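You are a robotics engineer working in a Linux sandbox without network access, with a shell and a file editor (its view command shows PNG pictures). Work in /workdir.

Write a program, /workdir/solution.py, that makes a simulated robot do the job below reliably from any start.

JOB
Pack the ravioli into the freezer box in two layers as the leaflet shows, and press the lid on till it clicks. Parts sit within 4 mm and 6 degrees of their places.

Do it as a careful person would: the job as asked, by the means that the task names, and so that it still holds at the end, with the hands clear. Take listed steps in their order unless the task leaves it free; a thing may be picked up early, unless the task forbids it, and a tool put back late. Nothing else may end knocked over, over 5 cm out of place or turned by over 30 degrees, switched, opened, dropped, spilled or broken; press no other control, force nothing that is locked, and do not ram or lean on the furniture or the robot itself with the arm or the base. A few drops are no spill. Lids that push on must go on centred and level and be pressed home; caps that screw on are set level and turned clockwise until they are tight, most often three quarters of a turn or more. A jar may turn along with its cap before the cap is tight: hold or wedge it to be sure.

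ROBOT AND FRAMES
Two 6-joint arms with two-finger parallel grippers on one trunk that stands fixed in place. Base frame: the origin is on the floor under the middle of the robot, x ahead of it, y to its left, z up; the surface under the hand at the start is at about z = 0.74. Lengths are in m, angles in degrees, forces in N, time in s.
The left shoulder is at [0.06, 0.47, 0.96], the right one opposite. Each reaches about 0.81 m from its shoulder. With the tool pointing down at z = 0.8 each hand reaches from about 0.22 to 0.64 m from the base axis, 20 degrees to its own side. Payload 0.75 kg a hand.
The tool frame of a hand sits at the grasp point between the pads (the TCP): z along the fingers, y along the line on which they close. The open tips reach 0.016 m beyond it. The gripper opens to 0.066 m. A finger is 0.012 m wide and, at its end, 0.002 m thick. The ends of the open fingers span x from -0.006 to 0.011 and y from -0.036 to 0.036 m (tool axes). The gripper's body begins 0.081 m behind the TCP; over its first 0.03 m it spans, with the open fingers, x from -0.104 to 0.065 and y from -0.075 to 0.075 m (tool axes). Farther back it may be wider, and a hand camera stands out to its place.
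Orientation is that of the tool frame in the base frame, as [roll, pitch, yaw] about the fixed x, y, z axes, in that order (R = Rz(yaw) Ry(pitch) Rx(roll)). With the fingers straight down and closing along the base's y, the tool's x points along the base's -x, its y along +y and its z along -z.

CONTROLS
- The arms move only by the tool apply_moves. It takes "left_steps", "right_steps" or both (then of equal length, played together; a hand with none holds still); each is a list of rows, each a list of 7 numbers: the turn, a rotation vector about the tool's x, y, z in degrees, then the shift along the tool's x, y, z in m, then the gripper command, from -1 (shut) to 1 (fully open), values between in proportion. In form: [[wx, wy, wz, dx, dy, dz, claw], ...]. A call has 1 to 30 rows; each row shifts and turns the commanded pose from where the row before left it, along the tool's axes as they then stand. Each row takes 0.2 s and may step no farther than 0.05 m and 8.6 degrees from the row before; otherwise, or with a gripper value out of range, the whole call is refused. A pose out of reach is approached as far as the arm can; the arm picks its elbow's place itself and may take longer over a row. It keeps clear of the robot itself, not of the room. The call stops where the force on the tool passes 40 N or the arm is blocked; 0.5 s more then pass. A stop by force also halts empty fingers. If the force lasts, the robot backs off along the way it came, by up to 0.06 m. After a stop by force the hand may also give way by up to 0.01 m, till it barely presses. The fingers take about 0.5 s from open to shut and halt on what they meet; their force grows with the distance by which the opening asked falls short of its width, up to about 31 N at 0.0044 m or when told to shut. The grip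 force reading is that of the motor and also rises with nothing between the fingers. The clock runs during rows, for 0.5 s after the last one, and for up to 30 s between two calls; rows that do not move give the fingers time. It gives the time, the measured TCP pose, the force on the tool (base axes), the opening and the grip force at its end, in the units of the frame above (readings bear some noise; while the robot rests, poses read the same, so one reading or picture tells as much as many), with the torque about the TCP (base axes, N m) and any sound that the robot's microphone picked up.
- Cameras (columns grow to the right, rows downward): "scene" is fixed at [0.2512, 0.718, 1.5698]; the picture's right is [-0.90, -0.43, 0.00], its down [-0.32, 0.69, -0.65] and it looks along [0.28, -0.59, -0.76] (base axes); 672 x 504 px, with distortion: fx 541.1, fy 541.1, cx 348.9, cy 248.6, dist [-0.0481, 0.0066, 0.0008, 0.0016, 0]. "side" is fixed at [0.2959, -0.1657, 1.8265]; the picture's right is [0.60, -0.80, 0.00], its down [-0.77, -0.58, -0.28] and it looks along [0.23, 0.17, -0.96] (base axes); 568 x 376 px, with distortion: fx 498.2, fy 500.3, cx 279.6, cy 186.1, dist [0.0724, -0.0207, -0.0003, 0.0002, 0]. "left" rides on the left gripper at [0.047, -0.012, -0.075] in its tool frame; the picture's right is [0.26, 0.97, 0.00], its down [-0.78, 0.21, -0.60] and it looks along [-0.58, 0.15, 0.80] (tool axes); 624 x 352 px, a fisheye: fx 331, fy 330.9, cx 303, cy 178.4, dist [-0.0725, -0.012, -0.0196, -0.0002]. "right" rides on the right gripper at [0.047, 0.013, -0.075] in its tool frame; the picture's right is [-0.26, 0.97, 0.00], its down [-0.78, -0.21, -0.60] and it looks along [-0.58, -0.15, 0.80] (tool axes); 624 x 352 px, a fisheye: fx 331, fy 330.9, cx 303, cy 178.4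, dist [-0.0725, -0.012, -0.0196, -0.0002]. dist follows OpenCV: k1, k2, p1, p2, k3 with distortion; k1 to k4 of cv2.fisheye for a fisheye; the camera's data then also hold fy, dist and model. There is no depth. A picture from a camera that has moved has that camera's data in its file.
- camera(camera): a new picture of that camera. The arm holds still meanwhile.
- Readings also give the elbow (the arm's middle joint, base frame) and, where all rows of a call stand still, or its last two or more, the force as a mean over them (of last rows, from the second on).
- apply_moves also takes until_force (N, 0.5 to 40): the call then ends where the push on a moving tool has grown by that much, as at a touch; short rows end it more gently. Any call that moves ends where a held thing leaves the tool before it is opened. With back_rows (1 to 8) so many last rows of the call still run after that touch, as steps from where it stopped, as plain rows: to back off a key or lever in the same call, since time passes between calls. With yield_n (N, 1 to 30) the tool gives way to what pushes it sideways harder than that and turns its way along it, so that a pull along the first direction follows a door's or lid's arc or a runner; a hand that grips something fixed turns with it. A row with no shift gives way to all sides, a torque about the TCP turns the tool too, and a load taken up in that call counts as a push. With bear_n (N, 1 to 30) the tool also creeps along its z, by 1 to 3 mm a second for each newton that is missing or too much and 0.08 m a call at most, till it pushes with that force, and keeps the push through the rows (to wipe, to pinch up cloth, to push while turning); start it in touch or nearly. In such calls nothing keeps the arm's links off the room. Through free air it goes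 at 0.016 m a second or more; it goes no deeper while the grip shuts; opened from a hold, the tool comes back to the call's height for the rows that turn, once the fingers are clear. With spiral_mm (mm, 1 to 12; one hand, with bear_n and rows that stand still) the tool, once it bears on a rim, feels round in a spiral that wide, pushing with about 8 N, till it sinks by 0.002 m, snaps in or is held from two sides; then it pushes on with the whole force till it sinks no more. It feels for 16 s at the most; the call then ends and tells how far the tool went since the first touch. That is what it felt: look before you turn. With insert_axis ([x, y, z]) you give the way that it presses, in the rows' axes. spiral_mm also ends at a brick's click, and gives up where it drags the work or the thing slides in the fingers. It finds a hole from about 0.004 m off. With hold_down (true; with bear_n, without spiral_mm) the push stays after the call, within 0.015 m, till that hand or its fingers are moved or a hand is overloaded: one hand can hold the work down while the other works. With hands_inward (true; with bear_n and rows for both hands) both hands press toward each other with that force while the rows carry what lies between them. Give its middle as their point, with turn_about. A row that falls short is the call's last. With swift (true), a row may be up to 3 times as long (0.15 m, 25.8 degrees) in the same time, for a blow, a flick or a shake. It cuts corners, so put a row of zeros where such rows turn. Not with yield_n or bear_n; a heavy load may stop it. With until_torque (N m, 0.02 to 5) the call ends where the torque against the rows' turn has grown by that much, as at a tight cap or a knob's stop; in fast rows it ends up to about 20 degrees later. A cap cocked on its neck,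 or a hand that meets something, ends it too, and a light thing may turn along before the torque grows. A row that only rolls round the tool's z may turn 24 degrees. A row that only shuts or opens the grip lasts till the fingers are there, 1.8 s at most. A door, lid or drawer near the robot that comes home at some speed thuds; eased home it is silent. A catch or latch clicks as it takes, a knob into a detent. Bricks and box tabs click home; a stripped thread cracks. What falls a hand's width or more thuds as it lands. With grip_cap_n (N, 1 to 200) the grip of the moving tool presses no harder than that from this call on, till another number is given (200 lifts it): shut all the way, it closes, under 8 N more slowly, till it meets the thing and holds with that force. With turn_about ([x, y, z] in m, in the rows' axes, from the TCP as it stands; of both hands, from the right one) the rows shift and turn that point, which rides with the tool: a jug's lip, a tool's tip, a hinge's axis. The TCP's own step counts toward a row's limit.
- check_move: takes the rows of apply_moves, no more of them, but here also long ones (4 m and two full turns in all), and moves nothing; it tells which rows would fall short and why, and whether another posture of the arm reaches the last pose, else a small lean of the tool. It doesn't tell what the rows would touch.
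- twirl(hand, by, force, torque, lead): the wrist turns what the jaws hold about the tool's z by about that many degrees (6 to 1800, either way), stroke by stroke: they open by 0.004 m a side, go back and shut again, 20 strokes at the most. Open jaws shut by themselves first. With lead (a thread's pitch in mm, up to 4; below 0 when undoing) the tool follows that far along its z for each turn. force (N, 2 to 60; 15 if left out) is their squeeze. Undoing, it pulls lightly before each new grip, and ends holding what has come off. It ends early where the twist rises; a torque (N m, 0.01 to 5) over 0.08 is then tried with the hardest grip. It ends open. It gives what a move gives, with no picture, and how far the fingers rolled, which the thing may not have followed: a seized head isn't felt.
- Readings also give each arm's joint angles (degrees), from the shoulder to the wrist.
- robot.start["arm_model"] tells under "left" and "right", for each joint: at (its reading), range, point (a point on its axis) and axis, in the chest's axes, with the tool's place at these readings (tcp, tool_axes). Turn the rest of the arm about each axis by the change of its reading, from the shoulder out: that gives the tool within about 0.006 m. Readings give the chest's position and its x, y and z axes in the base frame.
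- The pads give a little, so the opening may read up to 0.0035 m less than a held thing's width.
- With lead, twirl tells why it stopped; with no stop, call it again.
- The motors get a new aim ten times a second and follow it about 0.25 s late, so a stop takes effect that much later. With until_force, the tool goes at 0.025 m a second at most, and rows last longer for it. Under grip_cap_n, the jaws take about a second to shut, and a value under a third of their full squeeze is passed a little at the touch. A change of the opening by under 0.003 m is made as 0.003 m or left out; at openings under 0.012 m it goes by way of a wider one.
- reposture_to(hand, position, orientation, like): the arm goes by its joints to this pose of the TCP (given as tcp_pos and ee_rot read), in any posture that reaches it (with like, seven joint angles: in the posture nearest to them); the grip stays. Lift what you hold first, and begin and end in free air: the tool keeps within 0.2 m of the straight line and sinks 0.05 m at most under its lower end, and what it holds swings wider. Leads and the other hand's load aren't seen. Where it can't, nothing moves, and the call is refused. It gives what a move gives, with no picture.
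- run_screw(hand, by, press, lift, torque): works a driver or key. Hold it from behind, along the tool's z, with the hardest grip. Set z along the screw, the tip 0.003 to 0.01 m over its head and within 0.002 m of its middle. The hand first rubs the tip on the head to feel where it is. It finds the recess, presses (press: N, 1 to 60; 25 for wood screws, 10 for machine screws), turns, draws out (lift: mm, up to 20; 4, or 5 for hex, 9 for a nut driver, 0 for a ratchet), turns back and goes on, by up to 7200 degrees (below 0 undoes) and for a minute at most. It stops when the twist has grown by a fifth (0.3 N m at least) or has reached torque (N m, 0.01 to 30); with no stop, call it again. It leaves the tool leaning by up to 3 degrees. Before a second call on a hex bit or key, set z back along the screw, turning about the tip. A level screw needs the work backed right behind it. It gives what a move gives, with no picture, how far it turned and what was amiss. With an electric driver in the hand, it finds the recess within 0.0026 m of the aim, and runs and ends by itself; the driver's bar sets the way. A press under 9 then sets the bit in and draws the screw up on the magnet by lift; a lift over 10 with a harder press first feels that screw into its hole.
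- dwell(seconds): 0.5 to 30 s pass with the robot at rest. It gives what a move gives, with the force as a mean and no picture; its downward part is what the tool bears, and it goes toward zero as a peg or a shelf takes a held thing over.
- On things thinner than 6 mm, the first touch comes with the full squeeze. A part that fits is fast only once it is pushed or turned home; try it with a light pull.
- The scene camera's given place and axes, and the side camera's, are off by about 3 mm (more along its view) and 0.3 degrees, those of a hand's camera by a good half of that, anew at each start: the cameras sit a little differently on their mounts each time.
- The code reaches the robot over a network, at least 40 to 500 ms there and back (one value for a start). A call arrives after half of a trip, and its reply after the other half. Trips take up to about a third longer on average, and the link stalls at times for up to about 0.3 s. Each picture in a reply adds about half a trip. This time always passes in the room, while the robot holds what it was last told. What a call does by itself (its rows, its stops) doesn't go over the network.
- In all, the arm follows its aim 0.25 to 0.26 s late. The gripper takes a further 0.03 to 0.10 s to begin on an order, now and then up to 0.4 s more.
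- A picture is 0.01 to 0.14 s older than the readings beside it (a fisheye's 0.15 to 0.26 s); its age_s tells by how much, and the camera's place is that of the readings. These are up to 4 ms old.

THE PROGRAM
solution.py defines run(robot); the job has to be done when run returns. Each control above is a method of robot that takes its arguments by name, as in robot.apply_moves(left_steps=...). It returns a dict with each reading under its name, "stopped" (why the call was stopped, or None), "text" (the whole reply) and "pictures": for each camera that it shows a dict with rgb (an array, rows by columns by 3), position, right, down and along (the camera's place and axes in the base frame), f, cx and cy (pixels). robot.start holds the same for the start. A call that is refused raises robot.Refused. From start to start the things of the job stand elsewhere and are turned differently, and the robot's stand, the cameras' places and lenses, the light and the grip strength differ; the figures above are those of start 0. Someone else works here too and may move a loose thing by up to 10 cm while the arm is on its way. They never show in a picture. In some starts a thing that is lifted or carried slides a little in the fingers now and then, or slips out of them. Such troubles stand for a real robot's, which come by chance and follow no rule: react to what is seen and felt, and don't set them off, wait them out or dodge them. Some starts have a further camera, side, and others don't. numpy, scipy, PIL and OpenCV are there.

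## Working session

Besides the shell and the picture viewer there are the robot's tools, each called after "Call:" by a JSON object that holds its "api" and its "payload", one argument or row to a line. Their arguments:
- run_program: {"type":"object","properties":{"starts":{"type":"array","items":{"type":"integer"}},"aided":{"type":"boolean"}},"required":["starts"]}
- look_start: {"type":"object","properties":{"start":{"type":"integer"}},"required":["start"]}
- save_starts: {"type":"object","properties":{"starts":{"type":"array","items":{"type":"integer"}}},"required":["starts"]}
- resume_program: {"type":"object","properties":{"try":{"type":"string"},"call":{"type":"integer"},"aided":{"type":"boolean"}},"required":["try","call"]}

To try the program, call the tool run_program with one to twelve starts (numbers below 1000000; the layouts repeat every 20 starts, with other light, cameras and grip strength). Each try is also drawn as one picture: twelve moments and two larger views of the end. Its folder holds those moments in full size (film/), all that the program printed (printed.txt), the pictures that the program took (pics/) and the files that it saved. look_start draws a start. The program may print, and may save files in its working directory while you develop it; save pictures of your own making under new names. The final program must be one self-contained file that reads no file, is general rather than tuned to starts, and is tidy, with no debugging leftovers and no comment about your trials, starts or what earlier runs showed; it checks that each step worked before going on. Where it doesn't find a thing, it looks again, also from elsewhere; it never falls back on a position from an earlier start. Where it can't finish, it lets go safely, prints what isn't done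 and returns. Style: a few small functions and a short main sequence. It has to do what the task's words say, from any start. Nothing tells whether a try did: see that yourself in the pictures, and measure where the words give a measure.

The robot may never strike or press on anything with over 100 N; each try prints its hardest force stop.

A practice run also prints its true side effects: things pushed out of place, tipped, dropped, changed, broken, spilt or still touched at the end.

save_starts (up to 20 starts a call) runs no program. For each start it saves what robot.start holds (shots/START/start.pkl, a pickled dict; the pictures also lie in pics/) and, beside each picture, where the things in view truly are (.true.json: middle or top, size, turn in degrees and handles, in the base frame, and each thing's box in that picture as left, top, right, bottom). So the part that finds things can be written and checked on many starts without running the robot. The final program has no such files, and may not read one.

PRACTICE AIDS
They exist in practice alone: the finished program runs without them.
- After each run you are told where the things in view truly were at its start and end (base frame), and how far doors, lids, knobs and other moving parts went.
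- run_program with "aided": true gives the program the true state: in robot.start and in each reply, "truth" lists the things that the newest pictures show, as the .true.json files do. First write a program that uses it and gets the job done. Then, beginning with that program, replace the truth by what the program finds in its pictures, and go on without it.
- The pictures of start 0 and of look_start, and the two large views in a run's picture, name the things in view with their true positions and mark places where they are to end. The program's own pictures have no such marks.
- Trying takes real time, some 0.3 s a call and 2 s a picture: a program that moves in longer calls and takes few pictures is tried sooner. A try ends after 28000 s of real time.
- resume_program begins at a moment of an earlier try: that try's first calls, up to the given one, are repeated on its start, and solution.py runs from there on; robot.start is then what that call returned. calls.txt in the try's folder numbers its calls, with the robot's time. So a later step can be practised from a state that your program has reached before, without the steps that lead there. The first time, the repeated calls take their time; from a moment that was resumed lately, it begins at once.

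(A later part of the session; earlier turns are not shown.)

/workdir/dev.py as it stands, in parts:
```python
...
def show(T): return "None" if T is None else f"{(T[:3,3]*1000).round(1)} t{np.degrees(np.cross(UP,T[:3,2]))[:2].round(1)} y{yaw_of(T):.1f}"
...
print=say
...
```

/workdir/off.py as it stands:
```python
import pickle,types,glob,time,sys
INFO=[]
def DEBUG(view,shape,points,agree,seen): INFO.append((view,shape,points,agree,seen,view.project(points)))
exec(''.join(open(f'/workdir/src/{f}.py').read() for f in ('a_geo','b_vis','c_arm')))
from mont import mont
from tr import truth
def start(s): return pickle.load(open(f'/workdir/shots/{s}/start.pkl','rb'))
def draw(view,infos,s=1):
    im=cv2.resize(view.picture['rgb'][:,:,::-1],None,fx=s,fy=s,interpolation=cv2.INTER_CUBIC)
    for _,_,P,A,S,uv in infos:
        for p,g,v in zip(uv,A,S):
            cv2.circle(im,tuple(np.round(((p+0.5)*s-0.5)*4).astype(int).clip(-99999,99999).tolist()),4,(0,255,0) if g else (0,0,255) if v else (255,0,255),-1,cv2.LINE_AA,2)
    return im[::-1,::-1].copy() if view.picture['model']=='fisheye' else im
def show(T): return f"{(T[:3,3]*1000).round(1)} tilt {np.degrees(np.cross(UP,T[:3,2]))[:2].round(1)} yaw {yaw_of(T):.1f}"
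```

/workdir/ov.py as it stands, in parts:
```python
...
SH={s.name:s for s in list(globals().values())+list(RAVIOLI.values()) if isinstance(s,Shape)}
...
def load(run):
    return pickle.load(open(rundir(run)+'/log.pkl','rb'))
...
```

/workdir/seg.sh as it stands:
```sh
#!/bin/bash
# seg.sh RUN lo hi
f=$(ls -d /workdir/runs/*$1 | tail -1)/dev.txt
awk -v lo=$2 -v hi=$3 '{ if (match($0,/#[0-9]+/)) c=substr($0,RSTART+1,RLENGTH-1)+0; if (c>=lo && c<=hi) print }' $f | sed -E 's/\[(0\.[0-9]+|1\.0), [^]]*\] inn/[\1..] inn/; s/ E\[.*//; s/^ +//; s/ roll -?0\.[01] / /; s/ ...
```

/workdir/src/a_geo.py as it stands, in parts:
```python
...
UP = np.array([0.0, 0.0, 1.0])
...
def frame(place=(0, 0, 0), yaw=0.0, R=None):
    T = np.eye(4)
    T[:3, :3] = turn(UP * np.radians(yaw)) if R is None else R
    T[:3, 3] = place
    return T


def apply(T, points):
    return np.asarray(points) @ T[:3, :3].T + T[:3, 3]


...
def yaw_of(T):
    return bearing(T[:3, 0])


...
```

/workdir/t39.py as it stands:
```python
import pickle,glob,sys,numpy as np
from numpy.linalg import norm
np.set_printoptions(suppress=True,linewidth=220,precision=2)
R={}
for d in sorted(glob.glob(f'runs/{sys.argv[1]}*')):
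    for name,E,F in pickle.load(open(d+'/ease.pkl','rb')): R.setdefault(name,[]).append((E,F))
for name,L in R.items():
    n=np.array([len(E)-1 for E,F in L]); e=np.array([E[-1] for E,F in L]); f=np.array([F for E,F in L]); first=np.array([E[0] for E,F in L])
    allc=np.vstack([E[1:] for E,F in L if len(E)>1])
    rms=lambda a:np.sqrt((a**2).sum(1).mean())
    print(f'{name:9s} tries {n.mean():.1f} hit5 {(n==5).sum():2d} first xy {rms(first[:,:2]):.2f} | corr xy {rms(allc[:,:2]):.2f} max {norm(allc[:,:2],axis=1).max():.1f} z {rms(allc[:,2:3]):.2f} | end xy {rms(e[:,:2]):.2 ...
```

View /workdir/v/a.png

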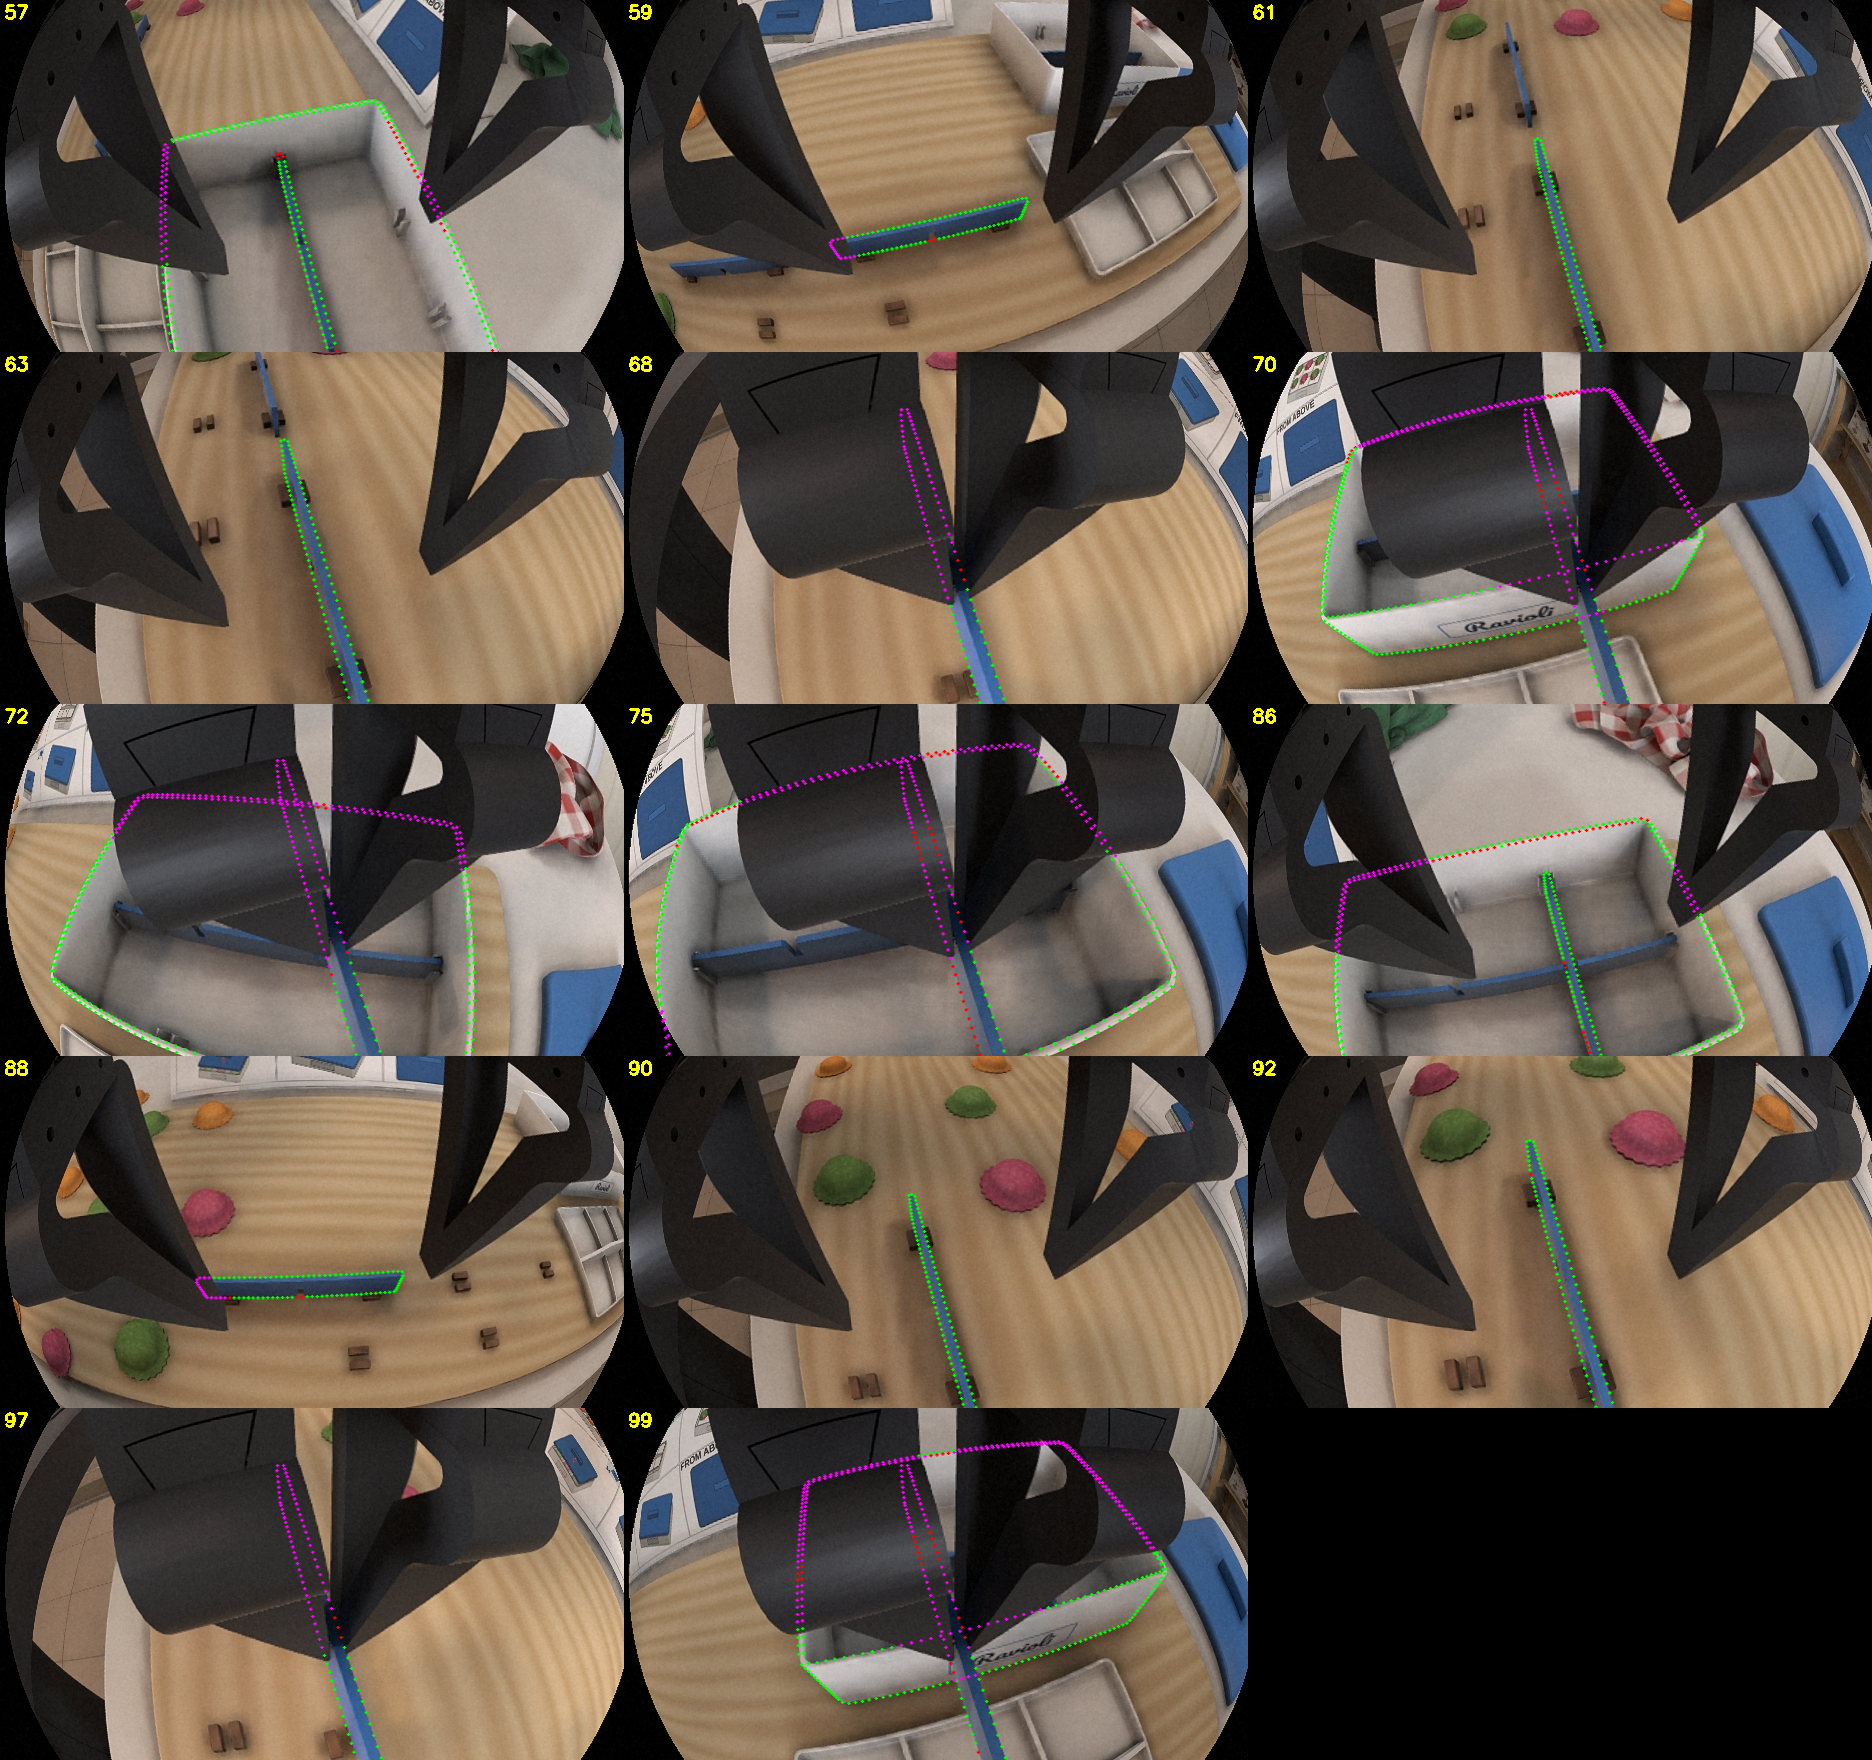

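```bash
cd /workdir && for f in runs/01[6789]*/dev.txt runs/022*/dev.txt; do grep -A1 "as much as was asked" $f | grep -v "^--" | paste - - | sed -E 's/ +/ /g; s/.*call ([0-9]+) stopped: stopped in row ([0-9]+).*mv#[0-9]+ r to (\[[^]]*\]).*off (\[[^]]*\]).*F(\[[^]]*\]).*/\1 row\2 \3 off\4 F\5/' | sed "s|^|${f:5:3}-${f:14:3} |"; done | awk '{print}' | grep -v " 8[12][0-9]\.[0-9]* *\] off" | head -50; python3 t39.py 2>&1 | tail -12
```

```text
016-11/ 81 row2 [ 504.7 -336.6 808.5] off[1.6 1.8 2.9] F[-0.4, -1.2, 1.6]
016-14/ 51 row2 [ 504.8 -399.5 809.9] off[1.4 1.5 4.2] F[-1.4, 0.0, 1.5]
016-15/ 50 row2 [ 544.7 -349. 808.8] off[2.2 1.6 3.6] F[1.7, 0.6, 3.1]
016-17/ 51 row2 [ 503.8 -347.9 809.2] off[0.6 1.1 4.4] F[-4.3, -1.1, -1.3]
016-8/d 49 row2 [ 497.8 -338.9 809.9] off[0.3 2.3 4.4] F[-4.4, -1.4, -1.2]
017-100 551 row4 [ 603.9 -302.8 791.8] off[ 2.9 -0.2 10.9] F[-2.0, -0.1, 4.6]
017-100 568 row4 [ 607. -303.4 791.1] off[ 3.2 2.2 11.7] F[0.4, 0.0, 5.5]
017-102 79 row7 [ 474. -368. 766.6] off[ 2.3 -0. 9.7] F[-0.2, 0.9, 4.8]
017-102 93 row8 [ 478.8 -368.3 767. ] off[2.2 0.2 9.4] F[-0.9, -0.2, 4.5]
017-102 106 row8 [ 484.1 -368.5 767.1] off[3. 1.4 9.6] F[0.0, 1.4, 4.6]
017-102 120 row8 [ 491.1 -367.9 767.1] off[2.7 0.1 9.4] F[-1.4, 0.3, 4.5]
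017-102 134 row7 [ 496.9 -368. 767.4] off[1.7 1.1 9.5] F[-1.1, 0.0, 4.6]
017-102 150 row8 [ 501.9 -367.6 767.4] off[ 2. -0.4 9.4] F[-1.3, -0.3, 5.1]
017-102 164 row8 [ 506.4 -368.3 767.4] off[3.8 1.2 9.4] F[-0.6, 0.1, 3.5]
017-102 177 row8 [ 514.2 -367.6 767.5] off[ 3.6 0.6 10.4] F[-1.8, 0.2, 4.6]
017-105 75 row8 [ 482.8 -372.5 766.6] off[ 2.1 1. 12.6] F[-0.7, 0.5, 4.9]
017-105 88 row8 [ 486.9 -372.4 766.8] off[ 2.9 1.2 12.5] F[0.3, 0.1, 3.6]
017-105 106 row7 [ 491.3 -372.1 767. ] off[ 1.3 0.6 11.9] F[0.7, 0.7, 3.6]
017-105 121 row8 [ 494.4 -372.1 767.1] off[ 3.9 0.4 11.5] F[-0.1, 0.0, 4.3]
017-105 135 row8 [ 500.5 -372.4 767.3] off[ 3. 1.2 13. ] F[0.3, -0.5, 3.9]
017-105 149 row7 [ 505.5 -372. 767.3] off[ 4.4 1.4 12.7] F[0.4, 0.4, 4.2]
017-105 162 row8 [ 511.8 -371.6 767.4] off[ 1.8 -1.2 12.4] F[-2.1, 0.2, 5.7]
017-105 176 row8 [ 516.7 -373. 767.4] off[ 3.2 -1.1 12.3] F[0.1, 0.6, 3.2]
017-108 56 row7 [ 499.7 -355.1 765.1] off[-0.1 1.7 5.9] F[0.3, -0.4, 3.8]
017-108 70 row7 [ 504. -352.8 765.6] off[ 0.9 -0.8 5.3] F[-1.1, -1.5, 4.4]
017-108 98 row7 [ 505.2 -352.7 765.8] off[-0.3 -0.2 5.6] F[-1.4, -0.1, 6.2]
017-108 115 row8 [ 505.5 -352.6 765.8] off[ 0.4 -0.2 5.7] F[-0.4, 0.2, 1.6]
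017-108 129 row8 [ 506. -352.4 766. ] off[ 1.2 -1. 5.6] F[-0.9, 0.1, 4.8]
017-108 146 row8 [ 506.8 -352.2 766.1] off[ 1.7 -0.1 5.2] F[-0.4, 0.4, 5.3]
017-118 457 row4 [ 550.2 -262.8 797.9] off[ 3.8 0.6 19.6] F[4.9, 2.1, 3.1]
017-118 461 row6 [ 550.2 -262.8 789.9] off[ 7.5 2. 20.6] F[0.7, 0.0, 0.5]
017-118 504 row6 [ 556.8 -260.9 797.4] off[ 4.9 1.1 19.4] F[4.2, 1.0, 3.1]
017-118 508 row6 [ 556.8 -260.9 789.4] off[ 4.9 2. 24.6] F[-6.4, -1.9, -0.4]
017-118 524 row4 [ 566.3 -267.9 782.9] off[ 3.4 0.8 13.1] F[-2.0, -1.3, 3.9]
017-118 536 row6 [ 569.9 -255.4 792.4] off[ 2.9 -0.5 5. ] F[2.3, 0.3, 4.4]
017-118 540 row4 [ 569.9 -255.4 784.4] off[ 3.1 1.2 12.5] F[-2.1, -0.9, 4.6]
018-120 82 row8 [ 586.7 -326.7 767.2] off[ 0.2 -0. 2.9] F[2.8, 1.0, 4.5]
018-122 790 row2 [ 493.1 -331.8 809.1] off[0.9 1.6 5.7] F[-2.8, -3.0, -0.6]
018-126 682 row3 [ 492.6 -281.9 809.2] off[1.7 1.3 3.7] F[-1.1, -0.3, 1.1]
018-127 654 row2 [ 495.5 -395.7 809.7] off[1.9 1.7 4.4] F[-0.8, -0.4, 2.8]
018-129 125 row8 [ 522.1 -262.7 763.4] off[1. 0.3 5.3] F[-0.4, 0.2, 4.4]
018-129 143 row7 [ 517.6 -261.9 763.7] off[-0.1 -0.4 4.8] F[-0.1, -0.5, 5.1]
018-129 161 row8 [ 511.6 -262. 763.9] off[-1.2 -0.3 5.4] F[1.1, -0.2, 4.4]
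018-129 177 row4 [ 507.1 -260.8 764.1] off[ 0.9 -0. 23.4] F[-2.4, -0.8, -0.4]
018-129 209 row5 [ 506.3 -261.1 764.2] off[ 2.4 1.3 22.1] F[1.9, 0.0, 3.1]
018-130 714 row2 [ 594.7 -239.3 809.6] off[1.3 1.3 4.2] F[4.4, 1.9, 2.0]
019-132 51 row5 [ 555.3 -398.9 766.4] off[-0.4 0.1 22.8] F[0.2, 1.5, 3.8]
019-132 77 row6 [ 558.8 -398.1 767.7] off[ 2.7 0.3 22.1] F[-2.1, -0.5, 1.4]
019-132 127 row5 [ 576.7 -388.9 770.3] off[ 1.7 0.2 22.4] F[-1.2, 1.0, 4.1]
019-132 142 row5 [ 574.5 -388. 771.5] off[ 3.2 0.3 23.5] F[1.1, -0.8, 4.1]
Traceback (most recent call last):
  File "/workdir/t39.py", line 5, in <module>
    for d in sorted(glob.glob(f'runs/{sys.argv[1]}*')):
                                      ~~~~~~~~^^^
IndexError: list index out of range
```

```bash
cd /workdir && cat > t47.py <<'EOF'
"""t47 RUN lo hi: held thing vs box, believed and true"""
from ov import *
L=load(sys.argv[1]); lo,hi=map(int,sys.argv[2:4])
for e in L:
    if lo<=e['call']<=hi and e.get('chosen') and e['hidden'] and e['shape']=='box':
        n,P=e['hidden'][0]; c=apply(P,(0,0,SH[n].size[2]/2)); b=e['T']
        B=[t for t in e['truth'] if t['name']=='freezer box']; C=[t for t in e['truth'] if n in t['name']]
        if not B or not C: continue
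        t=min(C,key=lambda t:norm(t['centre']-c)); tb=frame(np.array(B[0]['centre'])-UP*0.027,yaw_of(b))
        print(e['call'],n,'believed',(apply(inv(b),c)*1000).round(1),show(inv(b)@P).split(']',1)[1],'true',(apply(inv(tb),t['centre'])*1000).round(1),'tilt',t['tilt'],'yaw',t['yaw']-B[0]['yaw'],t.get('foot_top_z'))
EOF
python3 t47.py 022_start137 49 110; echo; python3 t47.py 019_start137 40 110; echo;  python3 t47.py 018_start129 100 165; echo; python3 t47.py 017_start108 40 100; python3 t39.py 021 | tail
```

```text
51 long divider believed [-56.6   2.7  79.8]  tilt [ 0.7 -0.8] yaw -0.4 true [-56.    3.4  78. ] tilt 1 yaw -180.0 [0.818, 0.843]
53 long divider believed [-1.2  1.9 72.1]  tilt [0.3 0.3] yaw 18.1 true [-1.  2. 66.] tilt 0 yaw -161.0 [0.807, 0.829]
58 long divider believed [-1.2 -0.5 48.1]  tilt [-0.2  0.4] yaw -0.2 true [-1.  0. 42.] tilt 0 yaw -180.0 [0.783, 0.805]
69 long divider believed [-13.3  55.9 126.9]  tilt [-1.  -0.2] yaw -75.0 true [-13.3  56.2 121. ] tilt 1 yaw -254.0 [0.861, 0.886]
71 long divider believed [-58.8  -1.3  90.1]  tilt [-0.7 -0.4] yaw -0.4 true [-59.   -0.4  84. ] tilt 1 yaw -180.0 [0.824, 0.848]
73 long divider believed [-2.6 -1.4 74.6]  tilt [0.1 0.3] yaw 17.9 true [-3. -1. 69.] tilt 0 yaw -161.0 [0.809, 0.832]
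76 long divider believed [ 0.3  1.4 43.7]  tilt [0.3 0.1] yaw -0.0 true [ 0.  1. 38.] tilt 0 yaw -180.0 [0.779, 0.801]
82 long divider believed [-12.7  55.2 125.1]  tilt [-0.7 -0.2] yaw -74.8 true [-12.1  55.2 120. ] tilt 1 yaw -254.0 [0.86, 0.884]
84 long divider believed [-59.2  -0.9  89.4]  tilt [-0.2 -0.3] yaw -0.3 true [-59.   -0.1  84. ] tilt 0 yaw -180.0 [0.824, 0.847]
86 long divider believed [-1.3 -0.8 75.1]  tilt [-0.3  0.3] yaw 17.7 true [-1. -1. 69.] tilt 0 yaw -162.0 [0.81, 0.833]
89 long divider believed [-0.3  0.4 44.4]  tilt [0. 0.] yaw 0.6 true [ 0.  1. 39.] tilt 0 yaw -179.0 [0.78, 0.802]
96 long divider believed [-12.7  54.8 126.7]  tilt [-1.2  0.1] yaw -75.0 true [-13.2  55.2 118. ] tilt 1 yaw -254.0 [0.858, 0.883]
98 long divider believed [-60.3  -1.3  90. ]  tilt [-0.8 -0.1] yaw -0.3 true [-61.   -1.1  81. ] tilt 0 yaw -180.0 [0.822, 0.844]
100 long divider believed [-2.4 -0.8 75.3]  tilt [-0.   0.2] yaw 17.7 true [-3. -1. 67.] tilt 0 yaw -162.0 [0.807, 0.83]
103 long divider believed [ 2.5  0.  45.3]  tilt [-0.1 -0.1] yaw 0.7 true [ 1. -0. 37.] tilt 0 yaw -179.0 [0.778, 0.8]

45 long divider believed [-59.6   1.7  83.1]  tilt [ 0.5 -0.3] yaw 0.0 true [-59.   2.  82.] tilt 0 yaw -180.0 [0.822, 0.845]
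47 long divider believed [ 0.5 -1.1 75. ]  tilt [0.2 0.1] yaw 18.1 true [ 1.  0. 74.] tilt 0 yaw -161.0 [0.814, 0.837]
50 long divider believed [ 0.4 -0.9 47.3]  tilt [0.1 0.3] yaw 0.5 true [ 1. -0. 46.] tilt 0 yaw -179.0 [0.787, 0.809]
71 short divider believed [-29.2  61.9  81.5]  tilt [ 0.7 -0.8] yaw -90.0 true [-28.2  62.3  80. ] tilt 3 yaw -270.0 [0.818, 0.845]
73 short divider believed [-30.8  -0.5  73.2]  tilt [0.3 0.5] yaw -65.9 true [-31.    0.4  71. ] tilt 2 yaw -246.0 [0.81, 0.837]
76 short divider believed [-32.5   0.3  44.8]  tilt [0.4 0.1] yaw -89.9 true [-33.    0.3  43. ] tilt 2 yaw -270.0 [0.782, 0.808]
97 short divider believed [31.7 62.3 84.5]  tilt [ 0.8 -0.6] yaw -89.9 true [32.6 64.7 84. ] tilt 1 yaw -270.0 [0.824, 0.848]
99 short divider believed [30.7 -0.6 76.2]  tilt [-0.1  0.4] yaw -65.9 true [30.   1.7 76. ] tilt 0 yaw -246.0 [0.817, 0.839]
102 short divider believed [30.9 -3.  47.1]  tilt [-0.1 -0.3] yaw -90.0 true [31.  -1.2 47. ] tilt 0 yaw 90.0 [0.788, 0.81]

109 short divider believed [-32.8  85.4 149.3]  tilt [-14.1  -5.1] yaw 109.8 true [-30.6  80.8 145. ] tilt 16 yaw 110.0 [0.869, 0.925]
112 short divider believed [ 29.9 -59.1  81.9]  tilt [0.6 0.7] yaw -90.1 true [ 30.5 -55.7  77. ] tilt 2 yaw 270.0 [0.816, 0.841]
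114 short divider believed [30.5 -0.5 75.6]  tilt [-0.5 -0.3] yaw -114.3 true [33.   2.3 70. ] tilt 1 yaw 246.0 [0.81, 0.834]
118 short divider believed [33.2 -2.9 44.6]  tilt [0.2 0.2] yaw -91.8 true [33.   0.2 39. ] tilt 1 yaw 268.0 [0.779, 0.804]
130 short divider believed [-33.3  88.6 149.4]  tilt [-14.   -4.6] yaw 108.2 true [-32.4  83.6 146. ] tilt 15 yaw 108.0 [0.871, 0.925]
133 short divider believed [ 31.  -60.1  84.6]  tilt [0.2 0.1] yaw -90.1 true [ 31.  -56.5  79. ] tilt 1 yaw -90.0 [0.82, 0.843]
135 short divider believed [31.3 -0.9 75.2]  tilt [-0.5  0.3] yaw -114.2 true [33.1  2.4 70. ] tilt 1 yaw 246.0 [0.811, 0.833]
139 short divider believed [31.1 -3.1 47.5]  tilt [ 0.1 -0.1] yaw -91.4 true [31.1  0.7 43. ] tilt 1 yaw -91.0 [0.783, 0.806]
148 short divider believed [-30.   88.3 150.8]  tilt [-14.4  -4.3] yaw 106.9 true [-29.2  83.4 147. ] tilt 15 yaw 107.0 [0.872, 0.926]
151 short divider believed [ 31.9 -59.6  83. ]  tilt [0.5 0.3] yaw -89.8 true [ 31.6 -55.4  78. ] tilt 1 yaw -90.0 [0.818, 0.842]
153 short divider believed [28.  -2.  76.8]  tilt [-0.4  0.4] yaw -114.3 true [30.1  1.6 72. ] tilt 1 yaw 246.0 [0.813, 0.835]
156 short divider believed [35.  -4.1 47.8]  tilt [-0.1  0.1] yaw -91.8 true [36.1  0.3 41. ] tilt 3 yaw -91.0 [0.779, 0.807]

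46 long divider believed [-59.3   1.6  81.1]  tilt [ 0.7 -1.2] yaw 0.4 true [308.2 197.7  11. ] tilt 0 yaw -180.0 [0.752, 0.774]
48 long divider believed [ 2.  -2.1 77.6]  tilt [-0.4  0.1] yaw 18.0 true [307.2 199.2  11. ] tilt 0 yaw -180.0 [0.752, 0.774]
51 long divider believed [-3.6  3.2 47.9]  tilt [ 0.2 -6. ] yaw 2.0 true [302.5 208.6  11. ] tilt 0 yaw -179.0 [0.752, 0.774]
60 long divider believed [-23.8  74.2 155.2]  tilt [-7.2 -2.3] yaw -73.6 true [295.  217.3  11. ] tilt 0 yaw -177.0 [0.752, 0.774]
62 long divider believed [-60.4   0.1  83. ]  tilt [0.5 0.1] yaw -0.0 true [293.4 219.4  11. ] tilt 0 yaw -177.0 [0.752, 0.774]
64 long divider believed [-0.2  0.2 74.1]  tilt [-0.1  0.4] yaw 18.4 true [293. 220.  11.] tilt 0 yaw -177.0 [0.752, 0.774]
67 long divider believed [ 0.6 -0.4 49.2]  tilt [-0.1  0. ] yaw -0.1 true [293. 220.  11.] tilt 0 yaw -177.0 [0.752, 0.774]
74 long divider believed [-20.2  69.  155.9]  tilt [-7.  -2.3] yaw -73.6 true [294.6 217.8  11. ] tilt 0 yaw -178.0 [0.752, 0.774]
76 long divider believed [-60.    0.2  84.2]  tilt [0.2 0.2] yaw 0.4 true [293.6 219.2  11. ] tilt 0 yaw -178.0 [0.752, 0.774]
78 long divider believed [-1.8  0.1 74.2]  tilt [-0.1  0.2] yaw 18.0 true [293. 220.  11.] tilt 0 yaw -178.0 [0.752, 0.774]
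81 long divider believed [-0.2 -0.  47.3]  tilt [ 0.2 -0. ] yaw 0.1 true [293. 220.  11.] tilt 0 yaw -178.0 [0.752, 0.774]
88 long divider believed [-21.1  68.5 155. ]  tilt [-7.1 -2.2] yaw -73.3 true [294.4 219.1  11. ] tilt 0 yaw -178.0 [0.752, 0.774]
90 long divider believed [-60.4   0.8  83. ]  tilt [0.4 0.1] yaw 0.1 true [293.6 220.1  11. ] tilt 0 yaw -178.0 [0.752, 0.774]
92 long divider believed [-0.4  0.7 74. ]  tilt [-0.   0.3] yaw 18.2 true [293.2 220.7  11. ] tilt 0 yaw -178.0 [0.752, 0.774]
95 long divider believed [ 0.2 -0.7 48.1]  tilt [ 0.2 -0.2] yaw -0.1 true [293.2 220.7  11. ] tilt 0 yaw -178.0 [0.752, 0.774]
now       tries 2.5 hit5 16 first xy 1.08 | corr xy 1.39 max 2.8 z 1.60 | end xy 1.00 max 2.6 rot 0.29 | settled xy 1.20 max 3.2 z 1.26 | drift 0.41 0.48
upd       tries 2.8 hit5 12 first xy 1.62 | corr xy 1.19 max 3.0 z 1.46 | end xy 0.71 max 1.8 rot 0.27 | settled xy 0.80 max 1.9 z 0.93 | drift 0.30 0.32
updP1     tries 2.3 hit5 12 first xy 1.32 | corr xy 1.22 max 2.8 z 1.57 | end xy 0.69 max 1.9 rot 0.29 | settled xy 0.69 max 1.8 z 0.73 | drift 0.24 0.40
updP1g1   tries 2.5 hit5 13 first xy 1.19 | corr xy 1.22 max 3.5 z 1.63 | end xy 0.81 max 2.3 rot 0.28 | settled xy 0.85 max 2.2 z 1.14 | drift 0.32 0.50
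updslow   tries 3.0 hit5 17 first xy 1.36 | corr xy 1.35 max 3.1 z 1.63 | end xy 0.87 max 2.6 rot 0.32 | settled xy 0.92 max 2.8 z 1.26 | drift 0.29 0.44
only      tries 2.6 hit5 12 first xy 1.54 | corr xy 1.23 max 2.7 z 1.80 | end xy 0.69 max 2.4 rot 0.36 | settled xy 0.74 max 2.5 z 1.09 | drift 0.27 0.33
onlyslow  tries 2.6 hit5 13 first xy 1.31 | corr xy 1.68 max 4.9 z 2.05 | end xy 1.12 max 3.6 rot 0.37 | settled xy 1.11 max 3.6 z 1.05 | drift 0.21 0.35
```

```bash
cd /workdir && for d in runs/01[6789]* runs/022*; do n=$(grep -c "slipped out" $d/dev.txt); c=$(grep -o "call [0-9]* clock" $d/dev.txt | tail -1); [ $n -gt 0 ] && echo "${d:5} ($c): $(grep -B3 'slipped out' $d/dev.txt | grep -o 'call [0-9]* stopped: stopped in row [0-9]* ([a-z]*\|the .* slipped' | sed 's/ stopped: stopped in//; s/the //; s/ slipped/;/' | tr '\n' ' ')"; done; ./seg.sh 022_start123 60 100 170
```

```text
016_start11 (call 86 clock): call 24 row 6 (right box; 
017_start104 (call 397 clock): call 125 row 7 (left orange raviolo; call 371 row 5 (right orange raviolo; 
018_start120 (call 719 clock): call 208 row 5 (left orange raviolo; 
018_start121 (call 727 clock): call 10 row 5 (right lid; call 38 row 6 (right box; 
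018_start122 (call 795 clock): call 263 row 7 (left orange raviolo; call 659 row 26 (left pink raviolo; 
018_start130 (call 719 clock): call 361 row 24 (left orange raviolo; 
019_start123 (call 700 clock): call 27 row 6 (right box; call 598 row 1 (left green raviolo; 
019_start138 (call 848 clock): orange raviolo; 
019_start140 (call 706 clock): call 492 row 4 (left green raviolo; 
022_start123 (call 51 clock): call 13 row 5 (right lid; call 70 row 4 (right long divider; 
022_start132 (call 1 clock): call 12 row 16 (right lid; 
mv#60 r to [ 357.7 -149.1 763.8] hd 90.0 lean -0.0 off [ 0.2 1.5 -0.6] r[ 0.3 -0. 0.2] F[-0.7, -1.6, 0.0] st 0.00
grip#61 right 0.0000 {'grip_cap_n': 31} -> w 0.0019 F 26.9 at [ 357.4 -147. 763.2] hd -269.9 lean 0.3 roll -0.1
mv#62 r to [ 357.4 -147. 793.2] hd -269.9 lean 0.3 off [-0.4 0.1 -0.8] r[-0. 0.2 0.1] F[0.0, -0.9, -2.3] st 0.00
mv#64 r to [ 545.5 -502.8 836.8] hd -269.6 lean 0.3 off [-2.6 2. -6.1] r[ 1.3 1. -0.1] F[0.8, -0.2, 2.2] st 0.00
spot#65 box [ 545. -444.5 751.5] y90.0 [0.53..] inn[-0.5 0.5 -0.3] v0.6 TRUE [ 538 -444 779] y90 t0
mv#66 r to [ 544.2 -442.5 826.8] hd -251.9 lean 0.3 off [-1.9 -3.1 -5. ] r[-0.1 0.6 0. ] F[1.0, -1.1, 2.4] st 0.00
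spot#67 box [ 544.9 -444.5 751.5] y90.1 [0.58..] inn[-0.1 -0. 0.3] v0.6 TRUE [ 538 -444 779] y90 t0
mv#68 r to [ 544.1 -442.5 821.9] hd -251.9 lean 0.3 off [-2. -0.9 -2.3] r[-0.1 0.5 -0. ] F[6.6, 1.6, -1.2] st 0.00
mv#69 r to [ 544.1 -442.5 821.9] hd -251.9 lean 0.3 off [ 0.6 -0.7 -1.8] r[-0.1 -0.3 0.2] F[4.9, 0.2, -1.2] st 0.00
!! call 70 stopped: stopped in row 4 (right hand): the held thing left the tool; the commanded pose is now the measured one
the long divider slipped out of the fingers
grip#71 right 0.0050 {} -> w 0.0061 F 0.1 at [ 543.8 -442.1 800.4] hd -251.7 lean 0.3 roll 0.2
mv#72 r to [ 543.8 -442.1 854.9] hd -251.7 lean 0.3 roll 0.2 off [-2. -0.2 2.5] r[0. 0. 0.] F[0.1, 0.2, -2.7] st 0.00
grip#73 right 0.0660 {} -> w 0.0661 F 0.0 at [ 542.5 -442. 858.9] hd -251.7 lean 0.3 roll -0.0
mv#74 l to [424.3 215.5 959. ] hd -34.9 lean -0.0 off [ 1.1 1.2 -5. ] r[0.3 0.2 0.2] F[-4.6, 2.5, -1.2] st 0.00
mv#75 r to [ 488.7 -447.4 872.6] hd 3.0 lean -0.0 off [0.3 1.7 4.7] r[ 0.2 -0.7 0. ] F[5.0, 0.3, -0.7] st 0.00
spot#76 box [ 545.2 -444.2 751.7] y89.9 [0.77..] inn[-0. 0.4 -0.6] v0.7 TRUE [ 538 -444 779] y90 t0
mv#77 r to [ 480.5 -410.5 863.7] hd 18.2 lean -0.0 off [ 1.1 -1.8 3.6] r[-0.2 -0.2 0.1] F[0.3, 0.9, 1.6] st 0.00
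spot#78 long divider NOT SEEN [ 544.7 -444.1 755.7] y108.2 [0.31..] inn[ 2.3 0.8 -0.3] vinf TRUE [ 539 -442 767] y-72 t0
mv#79 r to [ 500. -450.9 890.7] hd 63.2 lean -0.0 off [-1.7 1.6 -0.5] r[ 0.2 -0.1 -0.2] F[-4.8, -0.3, -0.7] st 0.00
spot#80 long divider NOT SEEN [ 544.7 -444.1 755.7] y108.2 [0.44..] inn[ 2. 1.5 -0.5] vinf TRUE [ 539 -442 767] y-72 t0
mv#81 r to [ 472.1 -366.3 890.7] hd -26.8 lean -0.0 off [ 0.6 -1.1 2.7] r[ 0.1 -0.4 -0. ] F[3.4, 1.3, -1.4] st 0.00
spot#82 long divider NOT SEEN [ 544.7 -444.1 755.7] y108.2 [0.44..] inn[ 2. 0.7 -0.3] vinf TRUE [ 539 -442 767] y-72 t0
mv#83 r to [ 455.8 -451.9 953.7] hd 38.2 lean -0.0 off [-0.3 0.9 2.5] r[ 0.2 -0.3 0.2] F[0.1, 0.1, -1.9] st 0.00
spot#84 long divider NOT SEEN [ 544.7 -444.1 755.7] y108.2 [0.4..] inn[ 2.4 1.4 -0.1] vinf TRUE [ 539 -442 767] y-72 t0
mv#85 r to [ 436. -391.9 953.7] hd -1.8 lean -0.0 off [1.2 0. 3. ] r[ 0.2 -0.7 -0.1] F[4.4, 0.1, 0.5] st 0.00
spot#86 long divider NOT SEEN [ 544.7 -444.1 755.7] y108.2 [0.43..] inn[1.7 0.9 0.3] vinf TRUE [ 539 -442 767] y-72 t0
the long divider was not found
mv#87 l to [424.3 215.5 959. ] hd -34.9 lean -0.0 off [ 0.3 -0.9 -2.5] r[ 0.3 0.5 -0.2] F[0.1, -0.7, -1.4] st 0.00
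mv#88 r to [ 489. -447.1 872.6] hd 3.0 lean -0.0 off [-0.1 1. 0.3] r[ 0.1 -0.1 -0.1] F[-3.9, -0.5, 0.1] st 0.00
spot#89 box [ 545.9 -444. 751.9] y89.9 [0.76..] inn[ 0.5 0.2 -0.3] v0.7 TRUE [ 538 -444 779] y90 t0
mv#90 r to [ 436.6 -424.9 962.9] hd 18.2 lean -0.0 off [ 1.8 -2.4 3.1] r[-0. -0.5 -0. ] F[3.8, 0.5, 0.0] st 0.00
spot#91 long divider NOT SEEN [ 544.7 -444.1 755.9] y108.2 [0.39..] inn[2.2 0.8 0.2] vinf TRUE [ 539 -442 767] y-72 t0
mv#92 r to [ 479.2 -492.2 989.9] hd 63.2 lean -0.0 off [-1.4 2. -1.9] r[0.3 0.3 0.2] F[-1.4, 0.4, -1.2] st 0.00
spot#93 long divider NOT SEEN [ 544.7 -444.1 755.9] y108.2 [0.43..] inn[ 2.1 1.6 -0.2] vinf TRUE [ 539 -442 767] y-72 t0
mv#94 r to [ 430.9 -345.5 989.9] hd -26.8 lean -0.0 off [ 0.9 -1.2 3.1] r[-0.2 -0.5 0.2] F[3.0, 0.8, -1.0] st 0.00
spot#95 long divider NOT SEEN [ 544.7 -444.1 755.9] y108.2 [0.42..] inn[2.3 0.5 0.4] vinf TRUE [ 539 -442 767] y-72 t0
mv#96 r to [ 419.5 -480.5 1052.9] hd 38.2 lean -0.0 off [-1.2 -0. 1.7] r[ 0.2 -0.3 -0.1] F[-0.3, -0.1, -1.9] st 0.00
spot#97 long divider NOT SEEN [ 544.7 -444.1 755.9] y108.2 [0.33..] inn[2.3 1.3 0.2] vinf TRUE [ 539 -442 767] y-72 t0
mv#98 r to [ 389.8 -390.5 1052.9] hd -1.8 lean -0.0 off [ 1.1 -1.5 3.6] r[ 0.1 -0.6 -0. ] F[3.9, 0.9, 1.3] st 0.00
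spot#99 long divider NOT SEEN [ 544.7 -444.1 755.9] y108.2 [0.34..] inn[2. 0.6 0.1] vinf TRUE [ 539 -442 767] y-72 t0
the long divider was not found
mv#100 l to [424.3 215.5 959. ] hd -34.9 lean -0.0 off [ 0.8 -2.2 3.9] r[-0.4 -0.4 -0.2] F[4.6, -3.5, 0.7] st 0.00
```

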